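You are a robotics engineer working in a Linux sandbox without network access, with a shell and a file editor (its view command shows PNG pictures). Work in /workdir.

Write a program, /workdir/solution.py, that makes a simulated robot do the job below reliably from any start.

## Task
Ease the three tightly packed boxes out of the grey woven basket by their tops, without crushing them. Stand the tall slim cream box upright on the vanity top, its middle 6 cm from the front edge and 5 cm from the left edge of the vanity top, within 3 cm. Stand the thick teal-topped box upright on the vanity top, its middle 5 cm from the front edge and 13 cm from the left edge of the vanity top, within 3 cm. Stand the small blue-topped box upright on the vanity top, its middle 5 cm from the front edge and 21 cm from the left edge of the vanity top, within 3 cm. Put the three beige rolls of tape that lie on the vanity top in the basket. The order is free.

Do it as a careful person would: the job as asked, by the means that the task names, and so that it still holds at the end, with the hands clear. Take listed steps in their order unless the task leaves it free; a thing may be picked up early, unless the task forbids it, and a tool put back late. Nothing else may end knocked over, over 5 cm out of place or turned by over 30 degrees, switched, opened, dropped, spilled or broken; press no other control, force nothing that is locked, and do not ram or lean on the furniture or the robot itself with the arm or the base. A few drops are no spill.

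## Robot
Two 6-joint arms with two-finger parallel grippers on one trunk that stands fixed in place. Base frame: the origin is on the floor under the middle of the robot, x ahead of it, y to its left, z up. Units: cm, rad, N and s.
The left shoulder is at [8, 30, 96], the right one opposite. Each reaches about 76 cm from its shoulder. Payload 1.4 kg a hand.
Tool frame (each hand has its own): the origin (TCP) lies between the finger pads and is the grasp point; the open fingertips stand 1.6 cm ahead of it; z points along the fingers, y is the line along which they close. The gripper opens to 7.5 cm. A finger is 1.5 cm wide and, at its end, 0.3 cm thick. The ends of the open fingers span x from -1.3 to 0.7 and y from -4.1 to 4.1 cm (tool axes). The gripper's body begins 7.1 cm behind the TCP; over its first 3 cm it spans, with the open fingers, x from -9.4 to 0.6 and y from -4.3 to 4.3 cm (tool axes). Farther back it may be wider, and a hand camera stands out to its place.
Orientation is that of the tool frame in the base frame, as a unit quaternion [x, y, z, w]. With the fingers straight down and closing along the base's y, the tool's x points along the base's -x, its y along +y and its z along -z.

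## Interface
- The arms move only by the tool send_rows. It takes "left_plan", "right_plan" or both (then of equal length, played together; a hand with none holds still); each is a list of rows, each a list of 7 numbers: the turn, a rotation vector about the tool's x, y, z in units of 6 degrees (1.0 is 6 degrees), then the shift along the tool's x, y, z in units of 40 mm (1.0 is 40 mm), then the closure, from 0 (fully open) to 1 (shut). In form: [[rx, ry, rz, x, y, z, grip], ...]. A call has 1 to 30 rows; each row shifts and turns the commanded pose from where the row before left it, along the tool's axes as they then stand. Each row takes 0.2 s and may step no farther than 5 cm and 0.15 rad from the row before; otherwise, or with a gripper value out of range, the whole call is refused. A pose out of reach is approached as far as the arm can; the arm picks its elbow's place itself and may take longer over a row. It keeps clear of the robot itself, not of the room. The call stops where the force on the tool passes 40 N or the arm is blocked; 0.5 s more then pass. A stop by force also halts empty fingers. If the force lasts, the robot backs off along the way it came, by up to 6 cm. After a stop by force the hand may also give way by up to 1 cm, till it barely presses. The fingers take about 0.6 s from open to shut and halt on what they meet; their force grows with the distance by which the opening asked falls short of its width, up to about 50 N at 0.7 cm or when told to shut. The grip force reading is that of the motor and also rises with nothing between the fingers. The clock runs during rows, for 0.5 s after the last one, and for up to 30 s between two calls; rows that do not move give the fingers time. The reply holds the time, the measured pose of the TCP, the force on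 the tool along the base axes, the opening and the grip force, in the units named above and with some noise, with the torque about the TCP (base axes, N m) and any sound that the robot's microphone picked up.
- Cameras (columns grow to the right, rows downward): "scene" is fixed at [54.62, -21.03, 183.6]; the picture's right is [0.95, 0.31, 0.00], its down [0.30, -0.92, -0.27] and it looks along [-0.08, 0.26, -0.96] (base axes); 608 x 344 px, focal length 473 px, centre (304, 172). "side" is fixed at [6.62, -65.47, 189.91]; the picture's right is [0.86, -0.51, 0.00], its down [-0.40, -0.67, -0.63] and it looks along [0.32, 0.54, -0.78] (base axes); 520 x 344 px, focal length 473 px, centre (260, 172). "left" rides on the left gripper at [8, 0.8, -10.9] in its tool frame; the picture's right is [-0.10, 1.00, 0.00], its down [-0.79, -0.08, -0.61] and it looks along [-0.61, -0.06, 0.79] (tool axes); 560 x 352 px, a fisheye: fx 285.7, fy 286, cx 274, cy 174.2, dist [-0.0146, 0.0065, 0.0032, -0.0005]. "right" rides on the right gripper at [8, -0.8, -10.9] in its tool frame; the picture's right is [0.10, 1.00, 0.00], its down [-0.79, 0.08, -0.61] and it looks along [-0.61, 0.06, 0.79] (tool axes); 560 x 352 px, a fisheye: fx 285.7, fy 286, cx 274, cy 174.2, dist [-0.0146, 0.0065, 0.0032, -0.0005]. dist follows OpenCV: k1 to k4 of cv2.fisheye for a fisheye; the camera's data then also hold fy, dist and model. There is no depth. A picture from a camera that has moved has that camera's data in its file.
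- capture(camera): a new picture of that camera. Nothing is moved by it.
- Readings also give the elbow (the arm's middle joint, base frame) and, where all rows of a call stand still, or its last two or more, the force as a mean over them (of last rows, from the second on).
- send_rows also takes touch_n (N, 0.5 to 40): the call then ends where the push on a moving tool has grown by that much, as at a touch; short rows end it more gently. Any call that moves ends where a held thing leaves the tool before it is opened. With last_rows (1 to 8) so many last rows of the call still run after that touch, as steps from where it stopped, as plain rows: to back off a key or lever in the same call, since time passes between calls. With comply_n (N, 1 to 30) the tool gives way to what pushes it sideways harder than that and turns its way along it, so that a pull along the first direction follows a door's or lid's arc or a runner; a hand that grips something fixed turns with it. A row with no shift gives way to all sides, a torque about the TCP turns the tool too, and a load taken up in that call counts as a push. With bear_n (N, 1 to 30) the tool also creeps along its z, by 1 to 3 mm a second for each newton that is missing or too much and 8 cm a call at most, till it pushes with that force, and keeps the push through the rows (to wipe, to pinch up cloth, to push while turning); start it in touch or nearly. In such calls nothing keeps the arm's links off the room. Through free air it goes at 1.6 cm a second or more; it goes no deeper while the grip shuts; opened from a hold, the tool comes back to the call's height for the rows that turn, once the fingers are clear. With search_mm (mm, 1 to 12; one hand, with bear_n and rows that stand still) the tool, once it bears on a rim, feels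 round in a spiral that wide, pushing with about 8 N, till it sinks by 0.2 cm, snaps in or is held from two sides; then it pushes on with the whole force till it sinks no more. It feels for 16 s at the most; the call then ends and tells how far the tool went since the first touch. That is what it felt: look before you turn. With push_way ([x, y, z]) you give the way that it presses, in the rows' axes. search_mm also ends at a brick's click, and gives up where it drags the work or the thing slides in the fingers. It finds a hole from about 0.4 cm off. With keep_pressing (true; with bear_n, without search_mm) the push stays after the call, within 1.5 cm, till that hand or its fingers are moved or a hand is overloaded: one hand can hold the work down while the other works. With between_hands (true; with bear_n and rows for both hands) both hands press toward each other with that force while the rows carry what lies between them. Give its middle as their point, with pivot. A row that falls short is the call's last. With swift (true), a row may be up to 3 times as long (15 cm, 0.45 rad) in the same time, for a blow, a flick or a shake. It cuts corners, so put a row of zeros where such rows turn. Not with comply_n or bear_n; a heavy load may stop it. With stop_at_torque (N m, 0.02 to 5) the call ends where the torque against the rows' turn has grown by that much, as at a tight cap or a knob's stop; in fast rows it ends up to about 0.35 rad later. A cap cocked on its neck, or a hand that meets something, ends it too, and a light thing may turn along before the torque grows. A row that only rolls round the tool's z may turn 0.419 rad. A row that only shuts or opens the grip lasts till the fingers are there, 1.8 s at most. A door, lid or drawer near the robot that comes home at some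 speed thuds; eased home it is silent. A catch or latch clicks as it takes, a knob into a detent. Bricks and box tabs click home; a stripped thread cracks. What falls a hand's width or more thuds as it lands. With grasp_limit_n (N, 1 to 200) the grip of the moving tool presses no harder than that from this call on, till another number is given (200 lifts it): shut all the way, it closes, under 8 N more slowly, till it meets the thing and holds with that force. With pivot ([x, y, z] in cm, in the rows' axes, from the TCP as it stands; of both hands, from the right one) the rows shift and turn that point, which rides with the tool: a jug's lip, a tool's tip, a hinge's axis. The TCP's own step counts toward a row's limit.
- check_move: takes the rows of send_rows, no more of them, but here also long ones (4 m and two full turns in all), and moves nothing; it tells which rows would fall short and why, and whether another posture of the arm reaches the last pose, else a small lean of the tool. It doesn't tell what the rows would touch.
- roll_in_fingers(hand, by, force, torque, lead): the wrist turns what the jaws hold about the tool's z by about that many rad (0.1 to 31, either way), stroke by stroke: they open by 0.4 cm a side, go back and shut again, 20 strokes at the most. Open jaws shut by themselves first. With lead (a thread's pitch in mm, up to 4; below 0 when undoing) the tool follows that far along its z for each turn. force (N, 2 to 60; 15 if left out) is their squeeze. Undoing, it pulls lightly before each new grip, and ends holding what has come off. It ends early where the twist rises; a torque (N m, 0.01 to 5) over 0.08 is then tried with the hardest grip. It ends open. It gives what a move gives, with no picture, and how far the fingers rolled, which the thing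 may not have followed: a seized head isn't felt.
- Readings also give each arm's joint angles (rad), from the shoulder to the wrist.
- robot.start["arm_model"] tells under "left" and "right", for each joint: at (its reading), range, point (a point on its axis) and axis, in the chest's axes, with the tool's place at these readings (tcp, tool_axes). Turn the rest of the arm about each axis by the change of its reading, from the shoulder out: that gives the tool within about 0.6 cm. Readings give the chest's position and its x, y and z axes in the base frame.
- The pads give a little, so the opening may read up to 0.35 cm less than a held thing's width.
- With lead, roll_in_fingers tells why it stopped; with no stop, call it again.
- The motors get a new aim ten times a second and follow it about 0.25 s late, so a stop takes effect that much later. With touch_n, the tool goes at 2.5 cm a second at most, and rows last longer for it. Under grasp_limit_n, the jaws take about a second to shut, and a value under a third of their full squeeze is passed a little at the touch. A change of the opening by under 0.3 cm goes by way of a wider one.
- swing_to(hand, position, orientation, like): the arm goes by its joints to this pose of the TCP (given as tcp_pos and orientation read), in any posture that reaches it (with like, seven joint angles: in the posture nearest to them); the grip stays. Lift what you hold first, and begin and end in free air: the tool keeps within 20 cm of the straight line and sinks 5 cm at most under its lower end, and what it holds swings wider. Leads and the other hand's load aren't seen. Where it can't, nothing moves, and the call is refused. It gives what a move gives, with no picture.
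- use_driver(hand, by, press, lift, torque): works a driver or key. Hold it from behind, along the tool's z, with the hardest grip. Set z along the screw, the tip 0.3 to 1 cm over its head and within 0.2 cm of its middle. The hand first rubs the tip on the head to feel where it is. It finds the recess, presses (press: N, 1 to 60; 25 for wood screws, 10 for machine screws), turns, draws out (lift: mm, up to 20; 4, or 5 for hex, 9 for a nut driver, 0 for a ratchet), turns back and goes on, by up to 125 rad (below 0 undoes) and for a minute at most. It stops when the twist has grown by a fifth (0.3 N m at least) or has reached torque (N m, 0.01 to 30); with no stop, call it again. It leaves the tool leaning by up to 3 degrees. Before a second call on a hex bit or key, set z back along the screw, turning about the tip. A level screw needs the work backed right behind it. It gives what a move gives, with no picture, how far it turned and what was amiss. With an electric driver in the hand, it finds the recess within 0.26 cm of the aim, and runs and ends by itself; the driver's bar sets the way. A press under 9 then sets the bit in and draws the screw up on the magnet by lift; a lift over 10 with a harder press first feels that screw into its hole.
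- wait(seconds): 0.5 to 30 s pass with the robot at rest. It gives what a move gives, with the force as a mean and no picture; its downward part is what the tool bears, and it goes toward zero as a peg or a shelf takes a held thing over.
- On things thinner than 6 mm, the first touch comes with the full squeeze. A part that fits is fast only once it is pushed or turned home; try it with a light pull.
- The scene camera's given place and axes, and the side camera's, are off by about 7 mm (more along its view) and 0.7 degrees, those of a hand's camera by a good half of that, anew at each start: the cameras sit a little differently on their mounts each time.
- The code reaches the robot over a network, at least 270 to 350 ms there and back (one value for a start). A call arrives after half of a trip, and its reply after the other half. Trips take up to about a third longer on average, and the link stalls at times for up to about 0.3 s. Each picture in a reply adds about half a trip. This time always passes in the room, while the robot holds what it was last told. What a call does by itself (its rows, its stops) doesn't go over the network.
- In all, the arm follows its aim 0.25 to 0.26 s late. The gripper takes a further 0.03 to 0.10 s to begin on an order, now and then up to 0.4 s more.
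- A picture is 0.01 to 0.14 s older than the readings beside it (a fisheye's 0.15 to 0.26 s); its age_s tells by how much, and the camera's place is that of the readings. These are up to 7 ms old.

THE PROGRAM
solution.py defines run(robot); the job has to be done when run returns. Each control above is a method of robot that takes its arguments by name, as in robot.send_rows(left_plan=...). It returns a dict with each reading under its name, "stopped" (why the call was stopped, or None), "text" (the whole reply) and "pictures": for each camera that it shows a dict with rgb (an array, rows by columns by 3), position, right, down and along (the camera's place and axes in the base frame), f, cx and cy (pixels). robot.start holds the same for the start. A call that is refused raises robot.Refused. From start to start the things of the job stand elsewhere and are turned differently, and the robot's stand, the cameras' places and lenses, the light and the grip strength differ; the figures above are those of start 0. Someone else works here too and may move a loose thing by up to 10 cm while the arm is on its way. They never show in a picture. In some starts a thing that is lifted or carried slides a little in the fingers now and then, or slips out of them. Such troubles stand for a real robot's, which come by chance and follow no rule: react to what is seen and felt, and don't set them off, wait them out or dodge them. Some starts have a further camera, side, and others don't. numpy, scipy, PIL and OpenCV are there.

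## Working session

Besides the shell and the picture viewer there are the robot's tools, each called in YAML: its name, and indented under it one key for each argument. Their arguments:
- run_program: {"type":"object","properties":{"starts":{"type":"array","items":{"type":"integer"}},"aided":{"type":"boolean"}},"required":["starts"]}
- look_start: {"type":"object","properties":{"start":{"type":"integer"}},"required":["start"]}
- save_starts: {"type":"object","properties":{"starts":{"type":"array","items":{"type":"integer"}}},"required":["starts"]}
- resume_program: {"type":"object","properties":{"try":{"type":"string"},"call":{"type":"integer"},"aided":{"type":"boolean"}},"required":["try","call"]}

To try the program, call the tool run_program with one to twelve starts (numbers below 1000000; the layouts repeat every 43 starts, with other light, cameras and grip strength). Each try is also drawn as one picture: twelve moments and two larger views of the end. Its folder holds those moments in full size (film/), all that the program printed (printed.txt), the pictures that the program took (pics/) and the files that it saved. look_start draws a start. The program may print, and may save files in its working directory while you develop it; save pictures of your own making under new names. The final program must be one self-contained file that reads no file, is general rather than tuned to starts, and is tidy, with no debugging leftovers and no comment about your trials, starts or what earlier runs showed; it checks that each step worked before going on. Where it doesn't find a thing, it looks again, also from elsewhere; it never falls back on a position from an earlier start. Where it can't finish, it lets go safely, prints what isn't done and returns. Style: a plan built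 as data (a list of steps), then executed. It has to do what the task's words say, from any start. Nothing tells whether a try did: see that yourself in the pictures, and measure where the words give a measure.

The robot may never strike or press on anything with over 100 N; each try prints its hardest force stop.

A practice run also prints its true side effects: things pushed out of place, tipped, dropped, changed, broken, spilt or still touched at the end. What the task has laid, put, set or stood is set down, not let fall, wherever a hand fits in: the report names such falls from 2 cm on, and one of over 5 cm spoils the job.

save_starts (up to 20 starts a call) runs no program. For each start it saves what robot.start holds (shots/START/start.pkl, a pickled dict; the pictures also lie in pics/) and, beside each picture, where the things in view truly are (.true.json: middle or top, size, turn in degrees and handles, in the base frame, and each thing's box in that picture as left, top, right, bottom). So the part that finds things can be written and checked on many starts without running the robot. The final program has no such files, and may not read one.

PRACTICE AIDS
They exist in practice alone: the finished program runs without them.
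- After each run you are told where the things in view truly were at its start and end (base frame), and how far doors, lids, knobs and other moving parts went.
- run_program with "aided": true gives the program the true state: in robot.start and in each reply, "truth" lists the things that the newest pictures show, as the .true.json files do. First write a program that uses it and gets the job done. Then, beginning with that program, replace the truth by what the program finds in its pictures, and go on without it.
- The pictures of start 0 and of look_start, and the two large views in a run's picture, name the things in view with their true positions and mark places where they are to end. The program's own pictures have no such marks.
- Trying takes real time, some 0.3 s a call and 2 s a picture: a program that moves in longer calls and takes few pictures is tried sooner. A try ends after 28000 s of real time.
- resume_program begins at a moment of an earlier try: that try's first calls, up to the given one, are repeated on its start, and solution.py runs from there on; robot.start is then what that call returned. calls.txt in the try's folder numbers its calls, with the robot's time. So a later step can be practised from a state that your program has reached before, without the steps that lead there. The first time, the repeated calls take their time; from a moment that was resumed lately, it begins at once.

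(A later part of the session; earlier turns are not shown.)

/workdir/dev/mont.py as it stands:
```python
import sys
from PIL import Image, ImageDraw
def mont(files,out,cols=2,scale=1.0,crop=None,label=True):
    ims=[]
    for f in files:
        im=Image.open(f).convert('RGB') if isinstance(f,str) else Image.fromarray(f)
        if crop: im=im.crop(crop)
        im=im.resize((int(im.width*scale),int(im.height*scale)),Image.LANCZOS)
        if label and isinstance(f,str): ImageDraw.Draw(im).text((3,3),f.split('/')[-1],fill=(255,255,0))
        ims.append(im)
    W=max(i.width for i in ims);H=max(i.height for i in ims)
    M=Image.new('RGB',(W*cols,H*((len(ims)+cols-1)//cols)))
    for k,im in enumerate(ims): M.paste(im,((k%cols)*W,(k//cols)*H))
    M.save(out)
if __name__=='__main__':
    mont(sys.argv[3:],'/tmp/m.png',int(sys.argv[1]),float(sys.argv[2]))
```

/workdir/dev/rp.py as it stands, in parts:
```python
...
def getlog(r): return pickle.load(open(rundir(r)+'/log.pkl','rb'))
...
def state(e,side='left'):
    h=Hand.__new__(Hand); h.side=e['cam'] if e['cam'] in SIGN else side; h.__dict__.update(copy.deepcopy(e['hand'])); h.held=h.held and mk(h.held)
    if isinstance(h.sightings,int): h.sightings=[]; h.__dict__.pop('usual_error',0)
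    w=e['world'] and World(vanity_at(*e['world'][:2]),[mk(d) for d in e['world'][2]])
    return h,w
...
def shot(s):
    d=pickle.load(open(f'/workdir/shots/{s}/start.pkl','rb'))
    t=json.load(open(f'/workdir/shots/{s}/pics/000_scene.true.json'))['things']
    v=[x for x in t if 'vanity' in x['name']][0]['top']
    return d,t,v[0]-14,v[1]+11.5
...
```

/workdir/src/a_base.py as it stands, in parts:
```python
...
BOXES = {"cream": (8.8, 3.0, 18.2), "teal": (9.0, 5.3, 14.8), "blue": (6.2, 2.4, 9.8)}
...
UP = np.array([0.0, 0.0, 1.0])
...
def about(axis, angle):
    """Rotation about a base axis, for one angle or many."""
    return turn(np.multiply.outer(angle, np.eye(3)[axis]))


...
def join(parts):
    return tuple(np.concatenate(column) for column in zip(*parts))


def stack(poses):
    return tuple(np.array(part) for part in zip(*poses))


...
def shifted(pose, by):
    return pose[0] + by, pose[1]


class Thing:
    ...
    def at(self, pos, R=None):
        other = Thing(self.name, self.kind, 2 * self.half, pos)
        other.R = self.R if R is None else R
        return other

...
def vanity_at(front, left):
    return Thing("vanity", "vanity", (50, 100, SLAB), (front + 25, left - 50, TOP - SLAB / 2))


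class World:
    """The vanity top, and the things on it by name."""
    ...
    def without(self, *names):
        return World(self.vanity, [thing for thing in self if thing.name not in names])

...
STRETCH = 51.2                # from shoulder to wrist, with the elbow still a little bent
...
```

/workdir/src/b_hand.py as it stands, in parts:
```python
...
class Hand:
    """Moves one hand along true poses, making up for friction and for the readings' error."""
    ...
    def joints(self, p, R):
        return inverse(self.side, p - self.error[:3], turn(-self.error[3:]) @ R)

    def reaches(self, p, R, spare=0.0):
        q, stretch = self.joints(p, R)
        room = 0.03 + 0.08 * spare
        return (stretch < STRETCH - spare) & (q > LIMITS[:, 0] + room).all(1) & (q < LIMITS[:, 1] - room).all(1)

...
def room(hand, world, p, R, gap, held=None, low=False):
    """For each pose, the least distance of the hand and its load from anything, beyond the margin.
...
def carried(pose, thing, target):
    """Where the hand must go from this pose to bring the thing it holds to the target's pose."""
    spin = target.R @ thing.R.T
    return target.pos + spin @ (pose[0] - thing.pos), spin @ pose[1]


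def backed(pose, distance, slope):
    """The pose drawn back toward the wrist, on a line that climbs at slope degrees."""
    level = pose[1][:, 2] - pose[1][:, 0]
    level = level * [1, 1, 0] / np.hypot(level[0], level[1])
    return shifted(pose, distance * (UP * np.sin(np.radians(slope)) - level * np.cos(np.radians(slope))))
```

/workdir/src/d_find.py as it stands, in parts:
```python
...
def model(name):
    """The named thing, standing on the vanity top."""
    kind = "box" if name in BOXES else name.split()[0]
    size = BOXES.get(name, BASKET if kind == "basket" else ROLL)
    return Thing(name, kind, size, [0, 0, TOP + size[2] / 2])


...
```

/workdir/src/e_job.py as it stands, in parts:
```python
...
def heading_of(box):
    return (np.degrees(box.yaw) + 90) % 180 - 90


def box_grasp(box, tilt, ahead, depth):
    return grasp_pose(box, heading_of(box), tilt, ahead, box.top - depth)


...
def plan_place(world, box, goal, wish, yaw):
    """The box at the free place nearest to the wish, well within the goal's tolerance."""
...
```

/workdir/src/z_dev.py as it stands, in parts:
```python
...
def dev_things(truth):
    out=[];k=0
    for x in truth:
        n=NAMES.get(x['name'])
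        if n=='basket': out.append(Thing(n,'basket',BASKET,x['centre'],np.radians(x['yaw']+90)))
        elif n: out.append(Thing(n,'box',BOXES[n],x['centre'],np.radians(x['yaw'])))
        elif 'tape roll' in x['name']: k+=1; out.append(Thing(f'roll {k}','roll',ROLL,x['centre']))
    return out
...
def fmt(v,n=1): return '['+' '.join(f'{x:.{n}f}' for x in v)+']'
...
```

```bash
cd /workdir && cat > /tmp/t21.py <<'EOF'
import sys; sys.path.insert(0,'/workdir/dev')
from rp import *
seen=set()
for s in range(43):
    d,t,F,L=shot(s); th={x.name:x for x in dev_things(t)}
    o=np.array([F,L,0])
    row=' '.join(f"{n[0]}{fmt((x.pos-o)[:2])}" + (f"{heading_of(x):.0f}" if x.kind!='roll' else '') for n,x in sorted(th.items()))
    print(s,round(F),round(L),row)
EOF
python /tmp/t21.py
```

```text
0 52 20 b[15.2 -17.5]0 b[15.2 -21.7]0 c[15.2 -18.8]0 r[8.5 -27.5] r[2.7 -28.5] r[2.6 -35.5] t[15.2 -14.4]0
1 52 25 b[15.2 -16.4]0 b[15.2 -20.6]0 c[15.2 -17.7]0 r[8.5 -26.4] r[2.7 -27.4] r[2.5 -34.4] t[15.2 -13.3]0
2 52 25 b[15.2 -17.5]0 b[15.2 -21.7]0 c[15.2 -18.8]0 r[8.5 -27.5] r[2.7 -28.5] r[2.6 -38.3] t[15.2 -14.4]0
3 52 25 b[15.2 -17.5]0 b[15.2 -21.7]0 c[15.2 -18.8]0 r[8.5 -27.5] r[2.7 -28.5] r[2.4 -36.7] t[15.2 -14.4]0
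4 47 25 b[15.2 -17.5]0 b[15.2 -21.7]0 c[15.2 -18.8]0 r[8.5 -27.5] r[2.7 -28.5] r[3.9 -35.7] t[15.2 -14.4]0
5 52 25 b[16.3 -17.4]0 b[16.3 -21.7]0 c[16.3 -18.8]0 r[9.6 -27.5] r[3.8 -28.5] r[1.6 -40.8] t[16.3 -14.4]0
6 57 25 b[15.2 -16.1]0 b[15.2 -20.3]0 c[15.2 -17.4]0 r[8.5 -26.1] r[2.7 -27.1] r[2.7 -33.1] t[15.2 -13.0]0
7 47 25 b[15.2 -17.5]0 b[15.2 -21.7]0 c[15.2 -18.8]0 r[8.5 -27.5] r[2.7 -28.5] r[2.1 -36.3] t[15.2 -14.4]0
8 52 30 b[15.2 -17.5]0 b[15.2 -21.7]0 c[15.2 -18.8]0 r[8.5 -27.5] r[2.7 -28.5] r[2.1 -35.6] t[15.2 -14.4]0
9 52 25 b[15.2 -17.5]0 b[15.2 -21.7]0 c[15.2 -18.8]0 r[8.5 -27.5] r[2.7 -28.5] r[3.0 -36.0] t[15.2 -14.4]0
10 47 25 b[15.2 -17.5]0 b[15.2 -21.7]0 c[15.2 -18.8]0 r[8.5 -27.5] r[2.7 -28.5] r[3.3 -36.3] t[15.2 -14.4]0
11 47 30 b[15.2 -17.5]0 b[15.2 -21.7]0 c[15.2 -18.8]0 r[8.5 -27.5] r[2.7 -28.5] r[2.3 -36.8] t[15.2 -14.4]0
12 57 20 b[15.2 -17.5]0 b[15.2 -21.7]0 c[15.2 -18.8]0 r[8.5 -27.5] r[2.7 -28.5] r[2.0 -36.2] t[15.2 -14.4]0
13 52 25 b[16.4 -17.4]0 b[16.4 -21.7]0 c[16.4 -18.8]0 r[9.7 -27.5] r[3.9 -28.5] r[2.2 -36.1] t[16.4 -14.4]0
14 52 25 b[15.2 -17.5]0 b[15.2 -21.7]0 c[15.2 -18.8]0 r[8.5 -27.5] r[1.9 -28.2] r[3.7 -36.3] t[15.2 -14.4]0
15 57 20 b[15.2 -16.5]0 b[15.2 -20.7]0 c[15.2 -17.8]0 r[8.5 -26.5] r[2.7 -27.5] r[2.7 -33.5] t[15.2 -13.4]0
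16 52 20 b[15.2 -17.5]0 b[15.2 -21.7]0 c[15.2 -18.8]0 r[8.5 -27.5] r[2.7 -28.5] r[2.0 -35.7] t[15.2 -14.4]0
17 47 25 b[15.2 -16.0]0 b[15.2 -20.2]0 c[15.2 -17.3]0 r[8.5 -26.0] r[2.7 -27.0] r[2.4 -38.0] t[15.2 -12.9]0
18 57 30 b[15.2 -16.0]0 b[15.2 -20.2]0 c[15.2 -17.3]0 r[8.5 -26.0] r[2.7 -27.0] r[3.9 -33.9] t[15.2 -12.9]0
19 52 20 b[15.2 -17.5]0 b[15.2 -21.7]0 c[15.2 -18.8]0 r[8.5 -27.5] r[2.7 -28.5] r[2.6 -35.7] t[15.2 -14.4]0
20 52 30 b[15.2 -17.5]0 b[15.2 -21.7]0 c[15.2 -18.8]0 r[8.5 -27.5] r[2.7 -28.5] r[2.6 -37.7] t[15.2 -14.4]0
21 52 20 b[15.2 -17.5]0 b[15.2 -21.7]0 c[15.2 -18.8]0 r[8.5 -27.5] r[2.7 -28.5] r[2.1 -38.9] t[15.2 -14.4]0
22 47 25 b[15.2 -17.5]0 b[15.2 -21.7]0 c[15.2 -18.8]0 r[8.5 -27.5] r[2.7 -28.5] r[2.7 -36.2] t[15.2 -14.4]0
23 52 30 b[15.2 -16.2]0 b[15.2 -20.4]0 c[15.2 -17.5]0 r[8.5 -26.2] r[2.7 -27.2] r[2.6 -34.7] t[15.2 -13.1]0
24 52 15 b[15.2 -16.6]0 b[15.2 -20.8]0 c[15.2 -17.9]0 r[8.5 -26.6] r[2.7 -27.6] r[3.5 -36.0] t[15.2 -13.5]0
25 47 25 b[15.2 -16.6]0 b[15.2 -20.8]0 c[15.2 -17.9]0 r[8.5 -26.6] r[2.7 -27.6] r[2.7 -33.6] t[15.2 -13.5]0
26 52 25 b[15.2 -17.5]0 b[15.2 -21.7]0 c[15.2 -18.8]0 r[8.5 -27.5] r[2.7 -28.5] r[2.8 -36.2] t[15.2 -14.4]0
27 52 20 b[15.2 -16.3]0 b[15.2 -20.5]0 c[15.2 -17.6]0 r[8.5 -26.3] r[2.7 -27.3] r[2.8 -35.0] t[15.2 -13.2]0
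28 52 20 b[15.2 -15.8]0 b[15.2 -20.0]0 c[15.2 -17.1]0 r[8.5 -25.8] r[2.7 -26.8] r[2.9 -35.3] t[15.2 -12.7]0
29 52 25 b[15.2 -17.5]0 b[15.2 -21.7]0 c[15.2 -18.8]0 r[8.5 -27.5] r[2.7 -28.5] r[2.1 -36.3] t[15.2 -14.4]0
30 57 30 b[15.2 -16.1]0 b[15.2 -20.3]0 c[15.2 -17.4]0 r[8.5 -26.1] r[2.7 -27.1] r[2.7 -33.1] t[15.2 -13.0]0
31 52 25 b[15.2 -17.5]0 b[15.2 -21.7]0 c[15.2 -18.8]0 r[8.5 -27.5] r[2.7 -28.5] r[2.8 -37.2] t[15.2 -14.4]0
32 47 25 b[15.2 -17.5]0 b[15.2 -21.7]0 c[15.2 -18.8]0 r[8.5 -27.5] r[2.7 -28.5] r[2.0 -40.1] t[15.2 -14.4]0
33 52 25 b[15.2 -17.5]0 b[15.2 -21.7]0 c[15.2 -18.8]0 r[8.5 -27.5] r[2.7 -28.5] r[3.6 -35.4] t[15.2 -14.4]0
34 52 30 b[15.2 -16.4]0 b[15.2 -20.6]0 c[15.2 -17.7]0 r[8.5 -26.4] r[2.7 -27.4] r[2.6 -35.9] t[15.2 -13.3]0
35 47 20 b[15.2 -16.0]0 b[15.2 -20.2]0 c[15.2 -17.3]0 r[8.5 -26.0] r[2.7 -27.0] r[2.7 -37.4] t[15.2 -12.9]0
36 52 25 b[15.2 -16.7]0 b[15.2 -20.9]0 c[15.2 -18.0]0 r[8.5 -26.7] r[2.7 -27.7] r[2.4 -34.9] t[15.2 -13.6]0
37 47 25 b[15.2 -16.2]0 b[15.2 -20.4]0 c[15.2 -17.5]0 r[8.5 -26.2] r[2.7 -27.2] r[2.7 -33.2] t[15.2 -13.1]0
38 52 25 b[15.2 -17.5]0 b[15.2 -21.7]0 c[15.2 -18.8]0 r[8.5 -27.5] r[2.7 -28.5] r[2.6 -36.8] t[15.2 -14.4]0
39 52 30 b[15.2 -17.5]0 b[15.2 -21.7]0 c[15.2 -18.8]0 r[8.5 -27.5] r[2.7 -28.5] r[2.6 -37.4] t[15.2 -14.4]0
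40 52 30 b[15.2 -17.5]0 b[15.2 -21.7]0 c[15.2 -18.8]0 r[8.5 -27.5] r[2.7 -28.5] r[3.5 -36.4] t[15.2 -14.4]0
41 52 20 b[15.2 -16.0]0 b[15.2 -20.2]0 c[15.2 -17.3]0 r[8.5 -26.0] r[2.7 -27.0] r[2.7 -33.0] t[15.2 -12.9]0
42 52 20 b[15.2 -16.0]0 b[15.2 -20.2]0 c[15.2 -17.3]0 r[8.5 -26.0] r[2.7 -27.0] r[2.7 -33.0] t[15.2 -12.9]0
```

```bash
cd /workdir && grep -h "plan_box" runs/022*/log.txt runs/023*/log.txt | sed 's/ [0-9.]*s$//' | sort | uniq -c | sort -k3 | head -50; cat > /tmp/t22.py <<'EOF'
import sys; sys.path.insert(0,'/workdir/dev')
from rp import *
def mkhand(side):
    h=Hand.__new__(Hand); h.side=side; h.error=np.zeros(6); h.sightings=[]; return h
h=mkhand('left'); F,L=52,25
def box(n,dx,dy,yaw):
    g={'cream':(6,5),'teal':(5,13),'blue':(5,21)}[n]
    return model(n).at([F+g[0]+dx,L-g[1]+dy,85+BOXES[n][2]/2],about(2,np.radians(yaw)))
bask=model('basket').at([F+15.2,L-15.8,89.4])
def spare(b,others,g):
    w=World(vanity_at(F,L),others+[bask]); pl=box_grasp(b,*g)
    lv=stack([backed(pl,d,45) for d in (0,2.5,5.5)])
    return room(h,w,*lv,2*b.half[1]+.9).min()
print('cream rows dy, cols yaw 0,4,8,12,16')
for dy in (0.5,0,-.5,-1): print(dy,np.array([spare(box('cream',0,dy,y),[],(72,.5,2.4)) for y in (0,4,8,12,16)]))
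for cy,cyaw,cx in ((0,6,0),(-.4,6,0),(0,10,0),(0,10,1),(0.4,14,1)):
  print('teal given cream',cx,cy,cyaw)
  for dy in (1,.5,0,-.5,-1,-1.5): print(dy,*[np.array([spare(box('teal',-.3,dy,y),[box('cream',cx,cy,cyaw)],g) for y in (0,4,8,12)]) for g in ((66,.5,3),(66,-1.9,3))])
for ty,tyaw in ((0,0),(0,8)):
  print('blue given teal',ty,tyaw)
  for dy in (1.5,1,.5,0,-.5,-1): print(dy,*[np.array([spare(box('blue',-.3,dy,y),[box('teal',0,ty,tyaw)],g) for y in (0,4,8,12)]) for g in ((55,.5,1.1),(55,-1.9,1.1))])
EOF
python /tmp/t22.py
```

```text
      2   plan_box (57, 0.5, 1.1)
      1   plan_box (60, 0.5, 1.1)
      1   plan_box (60, 0.5, 4.0)
      1   plan_box (63, 0.5, 1.1)
      3   plan_box (66, 0.5, 4.0)
      1   plan_box (66, 1.5, 1.1)
      2   plan_box (69, 0.5, 1.1)
      5   plan_box (69, 0.5, 3.0)
      2   plan_box (69, 0.5, 4.0)
      1   plan_box (72, 0.5, 3.0)
      3   plan_box (72, 0.5, 4.0)
      2   plan_box (72, 1.5, 1.1)
      1   plan_box (75, 0.5, 1.1)
      1   plan_box (75, 0.5, 3.0)
      2   plan_box (75, 0.5, 4.0)
      1   plan_box (78, 0.5, 1.1)
      3   plan_box (78, 0.5, 3.0)
      2   plan_box (78, 0.5, 4.0)
      1   plan_box (81, 0.5, 3.0)
      1   plan_box (81, 0.5, 4.0)
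      1   plan_box (81, 1.5, 1.1)
      1   plan_box (84, -0.7, 1.1)
      1   plan_box (84, -0.7, 4.0)
      1   plan_box (84, 0.5, 3.0)
      1   plan_box (84, 1.5, 4.0)
      1   plan_box (87, -0.7, 1.1)
      1   plan_box (87, 0.5, 1.1)
      2   plan_box (90, -0.7, 3.0)
      1   plan_box (90, 0.5, 3.0)
      9    TROUBLE in plan_box there is no way to grasp the blue
cream rows dy, cols yaw 0,4,8,12,16
0.5 [-1.1  -0.64 -0.18  0.28  0.76]
0 [-0.6  -0.14  0.32  0.78  1.26]
-0.5 [-0.1   0.36  0.82  1.28  1.76]
-1 [0.4  0.86 1.32 1.78 2.26]
teal given cream 0 0 6
1 [0.21 0.53 0.83 1.08] [0.82 1.05 1.25 1.38]
0.5 [0.66 1.   1.31 1.58] [1.32 1.55 1.75 1.88]
0 [1.11 1.46 1.79 2.08] [1.82 2.05 2.25 2.38]
-0.5 [1.58 1.94 2.27 2.57] [2.31 2.55 2.75 2.87]
-1 [2.02 2.4  2.75 3.07] [2.81 3.05 3.25 3.37]
-1.5 [2.46 2.88 3.23 3.56] [3.31 3.55 3.74 3.87]
teal given cream 0 -0.4 6
1 [-0.16  0.16  0.44  0.68] [0.42 0.65 0.85 0.98]
0.5 [0.3  0.62 0.93 1.18] [0.92 1.15 1.35 1.48]
0 [0.76 1.1  1.41 1.68] [1.42 1.65 1.85 1.98]
-0.5 [1.21 1.56 1.89 2.17] [1.91 2.15 2.35 2.47]
-1 [1.67 2.03 2.37 2.67] [2.41 2.65 2.85 2.97]
-1.5 [2.11 2.5  2.85 3.17] [2.91 3.15 3.35 3.47]
teal given cream 0 0 10
1 [0.01 0.31 0.57 0.81] [0.56 0.76 0.95 1.11]
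0.5 [0.47 0.78 1.06 1.3 ] [1.05 1.26 1.45 1.61]
0 [0.91 1.25 1.55 1.8 ] [1.54 1.76 1.95 2.1 ]
-0.5 [1.37 1.71 2.04 2.29] [2.04 2.26 2.45 2.59]
-1 [1.83 2.18 2.52 2.79] [2.54 2.76 2.94 3.09]
-1.5 [2.28 2.65 3.   3.29] [3.03 3.26 3.44 3.58]
teal given cream 1 0 10
1 [0.34 0.54 0.67 0.77] [0.64 0.77 0.87 1.02]
0.5 [0.81 1.04 1.17 1.27] [1.13 1.27 1.37 1.51]
0 [1.29 1.52 1.67 1.77] [1.63 1.77 1.87 2.01]
-0.5 [1.77 2.01 2.17 2.27] [2.13 2.27 2.37 2.51]
-1 [2.24 2.49 2.67 2.76] [2.63 2.77 2.87 3.01]
-1.5 [2.69 2.98 3.17 3.26] [3.12 3.26 3.37 3.51]
teal given cream 1 0.4 14
1 [0.51 0.68 0.8  0.88] [0.77 0.88 1.   1.16]
0.5 [0.99 1.17 1.29 1.37] [1.27 1.38 1.5  1.66]
0 [1.46 1.67 1.79 1.87] [1.77 1.88 2.   2.15]
-0.5 [1.94 2.16 2.29 2.37] [2.26 2.38 2.5  2.65]
-1 [2.41 2.65 2.79 2.87] [2.76 2.88 3.   3.14]
-1.5 [2.87 3.13 3.29 3.37] [3.26 3.38 3.5  3.64]
blue given teal 0 0
1.5 [-0.35  0.01  0.36  0.72] [0.6  0.96 1.31 1.46]
1 [0.06 0.47 0.85 1.2 ] [1.07 1.44 1.8  1.96]
0.5 [0.52 0.91 1.32 1.69] [1.52 1.92 2.29 2.46]
0 [0.95 1.38 1.78 2.18] [1.99 2.39 2.78 2.96]
-0.5 [1.37 1.83 2.26 2.66] [2.45 2.87 3.26 3.46]
-1 [1.77 2.24 2.68 3.06] [2.91 3.35 3.74 3.96]
blue given teal 0 8
1.5 [-0.65 -0.38 -0.09  0.23] [0.17 0.5  0.79 1.08]
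1 [-0.29  0.08  0.4   0.71] [0.64 0.97 1.29 1.58]
0.5 [0.16 0.52 0.88 1.2 ] [1.12 1.45 1.78 2.08]
0 [0.62 0.99 1.35 1.69] [1.59 1.94 2.27 2.58]
-0.5 [1.05 1.45 1.82 2.18] [2.05 2.42 2.75 3.08]
-1 [1.51 1.9  2.3  2.66] [2.51 2.9  3.25 3.57]
```

```bash
cd /workdir && grep -n "" runs/024_start101/log.txt | sed -n 28,52p | cut -c1-200; cat > /tmp/t23.py <<'EOF'
import sys; sys.path.insert(0,'/workdir/dev')
from rp import *
for r,t0 in (('024_start101',77),('024_start104',65)):
    Lg=getlog(r); e=[x for x in Lg if x['t']<=t0+.6][-1]; h,w=state(e)
    print(r,w.front,w.left,[(t.name,t.pos,round(heading_of(t),1)) for t in w])
    box=w['teal']; goal=np.array([w.front+5,w.left-13]); tg=plan_place(w,box,goal,goal+[-.3,-.1],0); print(tg.pos-[*goal,0],heading_of(tg))
    others=w.without('teal')
    for g in ((66,.5,4),(75,.5,3),(84,.5,3)):
        grasp=box_grasp(box,*g); place=carried(grasp,box,tg)
        taking, leaving = (stack([backed(pose, distance, 45) for distance in (0, 2.5, 5.5)]) for pose in (grasp, place))
        lift=UP*(w['basket'].top+2.2-box.foot)
        print(g,h.reaches(*join([taking, leaving, stack([shifted(grasp, lift), shifted(place, lift)])]), 0.5),room(h,others,*taking,6.6),room(h,others,*leaving,6.2))
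EOF
python /tmp/t23.py
```

```text
28:    load 0.74 depth 2.3 tilt -0 off[-0.2 -0.2 0.0] 0.2s
29:  look#11 t50 at [70.1 2.0 112.4] err [-0.1 0.1 -0.5] [4.0 0.6 -2.1] 
30:    move [69.9 2.0 113.5] left [-0.13 0.14 1.19] gap 2.97 {'speed': 0.8}
31:      ~cream [72.2, 2.1, 104.6] 0.0 2
32:    load 0.70 depth 2.4 tilt 1 off[-0.1 -0.1 0.1] 0.2s
33:  look#12 t52 at [70.0 1.9 112.3] err [-0.1 0.1 -0.5] [4.0 0.6 -2.1] 
34:      ~cream [72.1, 2.3, 105.5] 1.0 1
35:    load 0.72 depth 2.3 tilt 0 off[-0.1 -0.1 0.2] 0.2s
36:  look#13 t54 at [69.9 2.1 113.2] err [-0.1 0.1 -0.5] [4.0 0.6 -2.1] 
37:      ~cream [62.8, 14.3, 97.7] 6.0 0
38:    load 0.64 depth 2.3 tilt -0 off[0.1 -0.0 -0.0] 0.2s
39:  look#14 t62 at [60.7 14.1 105.2] err [-0.1 0.1 -0.4] [3.9 0.6 -2.0]  tl:0.57 be:0.59
40:  look#15 fixed  tl:0.74 be:0.67 bt:0.47 r1:0.78 r2:0.74 r3:0.74
41:      ~cream [62.5, 14.2, 94.9] 6.0 1
42:    load 0.64 depth 2.4 tilt 1 off[0.1 -0.1 0.0] 0.2s
43:  look#16 t65 at [60.5 14.1 102.5] err [0.0 0.4 -0.3] [4.1 0.4 -1.7]  tl:0.61 be:0.49 bt:0.28
44:      ~cream [62.8, 14.0, 94.2] 7.0 1
45:    load 0.65 depth 2.4 tilt 0 off[0.2 0.4 0.1] 0.2s
46:  look#17 t73 at [60.7 14.0 101.7] err [0.0 0.2 -0.4] [4.1 0.4 -1.8]  tl:0.65 be:0.50 bt:0.37
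47:  look#18 t77 at [57.0 13.8 105.5] err [0.1 0.5 -0.3] [4.3 0.5 -1.8]  tl:0.48 cm:0.49
48:== stand_box teal t77
49:== use left t77
50:  look#19 fixed  tl:0.75 be:0.67 bt:0.46 r1:0.78 r2:0.74 r3:0.74 cm:0.66
51:   TROUBLE in plan_box there is no way to grasp the teal
52:   TROUBLE in stand_box there is no way to grasp the teal
024_start101 57.10767892231459 20.139749965908166 [('teal', array([72.3,  6.5, 92.8]), np.float64(-0.6)), ('blue', array([72.2 , -0.86, 90.3 ]), np.float64(0.4)), ('basket', array([72.42,  3.58, 89.4 ]), np.float64(1.6)), ('roll 1', array([65.61, -6.6 , 85.8 ]), np.float64(-0.0)), ('roll 2', array([ 59.84, -13.65,  85.8 ]), np.float64(-0.0)), ('roll 3', array([59.82, -7.64, 85.8 ]), np.float64(0.0)), ('cream', array([63.12, 13.99, 94.1 ]), np.float64(6.3))]
[-0.3 -0.1 92.4] 0.0
(66, 0.5, 4) [False  True  True  True  True  True False  True] [-0.2  -0.41 -0.56] [0.16 0.69 0.88]
(75, 0.5, 3) [ True  True  True  True  True  True False  True] [-0.25 -0.47 -0.65] [0.26 0.73 0.89]
(84, 0.5, 3) [ True  True  True  True  True  True  True  True] [-0.29 -0.5  -0.76] [0.3  0.73 0.92]
024_start104 57.36941712611076 29.097258292550954 [('teal', array([72.62, 16.08, 92.8 ]), np.float64(-0.9)), ('blue', array([72.66,  8.81, 90.3 ]), np.float64(1.0)), ('basket', array([72.6 , 13.09, 89.4 ]), np.float64(0.2)), ('roll 1', array([65.98,  3.  , 85.8 ]), np.float64(-0.0)), ('roll 2', array([61.35, -4.9 , 85.8 ]), np.float64(0.0)), ('roll 3', array([60.16,  1.99, 85.8 ]), np.float64(-0.0)), ('cream', array([64.51, 23.36, 94.1 ]), np.float64(5.3))]
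[-0.3 -0.1 92.4] 0.0
(66, 0.5, 4) [ True  True  True  True  True  True  True  True] [-0.57 -0.76 -0.8 ] [1.   1.29 1.59]
(75, 0.5, 3) [ True  True  True  True  True  True  True  True] [-0.62 -0.81 -0.89] [1.13 1.29 1.69]
(84, 0.5, 3) [ True  True  True  True  True  True  True  True] [-0.65 -0.84 -1.07] [1.12 1.3  1.81]
```

```bash
cd /workdir && cat > /tmp/t22.py <<'EOF'
import sys; sys.path.insert(0,'/workdir/dev')
from rp import *
def mkhand(side):
    h=Hand.__new__(Hand); h.side=side; h.error=np.zeros(6); h.sightings=[]; return h
h=mkhand('left'); F,L=52,25
def box(n,dx,dy,yaw):
    g={'cream':(6,5),'teal':(5,13),'blue':(5,21)}[n]
    return model(n).at([F+g[0]+dx,L-g[1]+dy,85+BOXES[n][2]/2],about(2,np.radians(yaw)))
def inb(n,by=-15.8):
    return model(n).at([F+15.2,L+by+{'teal':3.1,'blue':-4.2}[n],85.4+BOXES[n][2]/2])
bask=model('basket').at([F+15.2,L-15.8,89.4])
def spare(b,others,g,extra=.9,slope=45):
    w=World(vanity_at(F,L),others); pl=box_grasp(b,*g)
    lv=stack([backed(pl,d,slope) for d in (0,2.5,5.5)])
    return room(h,w,*lv,2*b.half[1]+extra).min()
if __name__=='__main__':
  print('cream: wall | teal taking (75,.5,3) | (84,-.7,4) | teal taking slope 65; cols yaw 4,8,12,16')
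  Y=(4,8,12,16)
  for dx in (-1,0,1):
    for dy in (1,0.5,0,-.5): print(dx,dy,np.array([spare(box('cream',dx,dy,y),[],(72,.5,2.4)) for y in Y]),*[np.array([spare(inb('teal'),[box('cream',dx,dy,y)],g,1.3,s) for y in Y]) for g,s in (((75,.5,3),45),((84,-.7,4),45),((75,.5,3),65))])
  print('teal: setdown given cream(0,.3,12) | blue taking (60,.5,1.1) | (84,-.7,1.1); cols yaw -4,0,4,8')
  Y=(-4,0,4,8)
  for dy in (1.5,1,.5,0): print(dy,np.array([spare(box('teal',0,dy,y),[box('cream',0,.3,12)],(72,.5,3)) for y in Y]),*[np.array([spare(inb('blue'),[box('teal',0,dy,y)],g,1.3) for y in Y]) for g in ((60,.5,1.1),(84,-.7,1.1))])
EOF
python /tmp/t22.py
```

```text
cream: wall | teal taking (75,.5,3) | (84,-.7,4) | teal taking slope 65; cols yaw 4,8,12,16
-1 1 [-1.12 -0.68 -0.22  0.26] [0.79 0.66 0.51 0.35] [ 0.68  0.45  0.2  -0.06] [0.98 1.04 1.09 1.12]
-1 0.5 [-0.64 -0.18  0.28  0.76] [ 0.29  0.16  0.03 -0.12] [ 0.18 -0.05 -0.29 -0.54] [0.48 0.55 0.6  0.64]
-1 0 [-0.14  0.32  0.78  1.26] [-0.2  -0.32 -0.44 -0.54] [-0.32 -0.54 -0.78 -1.02] [-0.02  0.05  0.11  0.16]
-1 -0.5 [0.36 0.82 1.28 1.76] [-0.67 -0.72 -0.78 -0.81] [-0.82 -1.04 -1.27 -1.5 ] [-0.52 -0.44 -0.38 -0.32]
0 1 [-1.12 -0.68 -0.22  0.26] [0.72 0.52 0.3  0.08] [ 0.61  0.31  0.02 -0.2 ] [0.91 0.9  0.88 0.85]
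0 0.5 [-0.64 -0.18  0.28  0.76] [ 0.22  0.03 -0.18 -0.38] [ 0.11 -0.19 -0.48 -0.66] [0.41 0.41 0.39 0.37]
0 0 [-0.14  0.32  0.78  1.26] [-0.26 -0.44 -0.56 -0.72] [-0.39 -0.68 -0.86 -1.12] [-0.09 -0.09 -0.1  -0.12]
0 -0.5 [0.36 0.82 1.28 1.76] [-0.72 -0.81 -0.89 -0.89] [-0.89 -1.09 -1.34 -1.52] [-0.59 -0.58 -0.59 -0.6 ]
1 1 [-1.12 -0.68 -0.22  0.26] [ 0.65  0.38  0.1  -0.19] [ 0.6   0.3   0.03 -0.25] [0.84 0.76 0.67 0.57]
1 0.5 [-0.64 -0.18  0.28  0.76] [ 0.15 -0.11 -0.37 -0.56] [ 0.11 -0.2  -0.46 -0.74] [0.34 0.27 0.19 0.09]
1 0 [-0.14  0.32  0.78  1.26] [-0.33 -0.54 -0.72 -0.83] [-0.39 -0.69 -0.93 -1.05] [-0.16 -0.23 -0.3  -0.39]
1 -0.5 [0.36 0.82 1.28 1.76] [-0.79 -0.89 -1.   -1.07] [-0.89 -1.14 -1.29 -1.53] [-0.66 -0.72 -0.79 -0.87]
teal: setdown given cream(0,.3,12) | blue taking (60,.5,1.1) | (84,-.7,1.1); cols yaw -4,0,4,8
1.5 [-0.56 -0.32 -0.01  0.28] [0.57 0.85 0.9  0.91] [0.75 0.77 0.55 0.28]
1 [-0.18  0.17  0.46  0.76] [0.08 0.35 0.4  0.42] [ 0.25  0.35  0.06 -0.21]
0.5 [0.23 0.61 0.93 1.24] [-0.39 -0.15 -0.09 -0.06] [-0.25 -0.15 -0.42 -0.71]
0 [0.67 1.04 1.42 1.72] [-0.88 -0.65 -0.52 -0.5 ] [-0.75 -0.65 -0.92 -1.18]
```

```bash
cd /workdir && cat > /tmp/t24.py <<'EOF'
import sys; sys.path.insert(0,'/workdir/dev')
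from rp import *
h=Hand.__new__(Hand); h.side='left'; h.error=np.zeros(6); h.sightings=[]
T=(60,66,72,78,84,90)
for n,dy,gs in (('cream',-18.8,((.5,3),(-1.9,4))),('teal',-14.4,((.5,4),)),('blue',-21.7,((.5,1.1),))):
  for F,L in ((47,25),(47,20),(52,25),(52,20),(52,15),(57,30),(57,25),(57,20)):
    b=model(n).at([F+15.2,L+dy,85.4+BOXES[n][2]/2])
    print(n,F,L,*[STRETCH-h.joints(*stack([shifted(box_grasp(b,t,*g),UP*(93.8+3.0-85.4)) for t in T]))[1] for g in gs])
EOF
python /tmp/t24.py; grep -h "^  look" runs/02[23]*/log.txt | grep -o "err \[[^]]*\] \[[^]]*\]" | tr -d '[]' | python -c "
import sys,numpy as np
a=np.array([[float(x) for x in l.split()[1:]] for l in sys.stdin]); print(a.min(0),a.max(0),a.std(0))"
```

```text
cream 47 25 [-2.11  0.47  2.99  5.4   7.63  9.6 ] [ 0.09  2.67  5.2   7.62  9.86 11.85]
cream 47 20 [-4.31 -1.78  0.7   3.06  5.24  7.15] [-2.19  0.34  2.81  5.18  7.37  9.3 ]
cream 52 25 [-5.56 -2.99 -0.52  1.82  3.95  5.83] [-3.27 -0.71  1.77  4.12  6.26  8.14]
cream 52 20 [-7.63 -5.12 -2.68 -0.39  1.7   3.52] [-5.42 -2.91 -0.48  1.82  3.92  5.74]
cream 52 15 [-10.02  -7.56  -5.17  -2.92  -0.88   0.89] [-7.9  -5.44 -3.06 -0.8   1.25  3.01]
cream 57 30 [-7.59 -5.02 -2.56 -0.25  1.84  3.66] [-5.18 -2.61 -0.14  2.18  4.28  6.1 ]
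cream 57 25 [-9.21 -6.68 -4.25 -1.98  0.07  1.85] [-6.87 -4.33 -1.9   0.38  2.44  4.22]
cream 57 20 [-11.17  -8.68  -6.29  -4.06  -2.04  -0.31] [-8.9  -6.41 -4.02 -1.78  0.24  1.97]
teal 47 25 [ 2.26  4.83  7.31  9.64 11.76 13.59]
teal 47 20 [ 0.29  2.81  5.24  7.53  9.59 11.37]
teal 52 25 [-1.47  1.07  3.5   5.75  7.77  9.5 ]
teal 52 20 [-3.31 -0.82  1.57  3.78  5.76  7.43]
teal 52 15 [-5.51 -3.06 -0.73  1.44  3.37  4.99]
teal 57 30 [-4.02 -1.49  0.92  3.13  5.1   6.77]
teal 57 25 [-5.39 -2.88 -0.51  1.67  3.61  5.24]
teal 57 20 [-7.12 -4.65 -2.32 -0.17  1.73  3.32]
blue 47 25 [ 0.41  2.87  5.23  7.43  9.38 11.02]
blue 47 20 [-2.13  0.27  2.58  4.72  6.62  8.19]
blue 52 25 [-3.2  -0.77  1.54  3.67  5.54  7.09]
blue 52 20 [-5.59 -3.21 -0.95  1.13  2.96  4.45]
blue 52 15 [-8.29 -5.96 -3.74 -1.71  0.07  1.51]
blue 57 30 [-5.1  -2.65 -0.35  1.75  3.59  5.11]
blue 57 25 [-7.02 -4.61 -2.35 -0.29  1.52  2.99]
blue 57 20 [-9.27 -6.91 -4.69 -2.66 -0.9   0.53]
[-1.6 -2.  -3.8 -5.8 -4.1 -2.9] [2.1 2.1 2.1 4.9 5.3 3.7] [0.85341    0.91481561 1.04070802 3.00304293 2.33670634 1.15658798]
```

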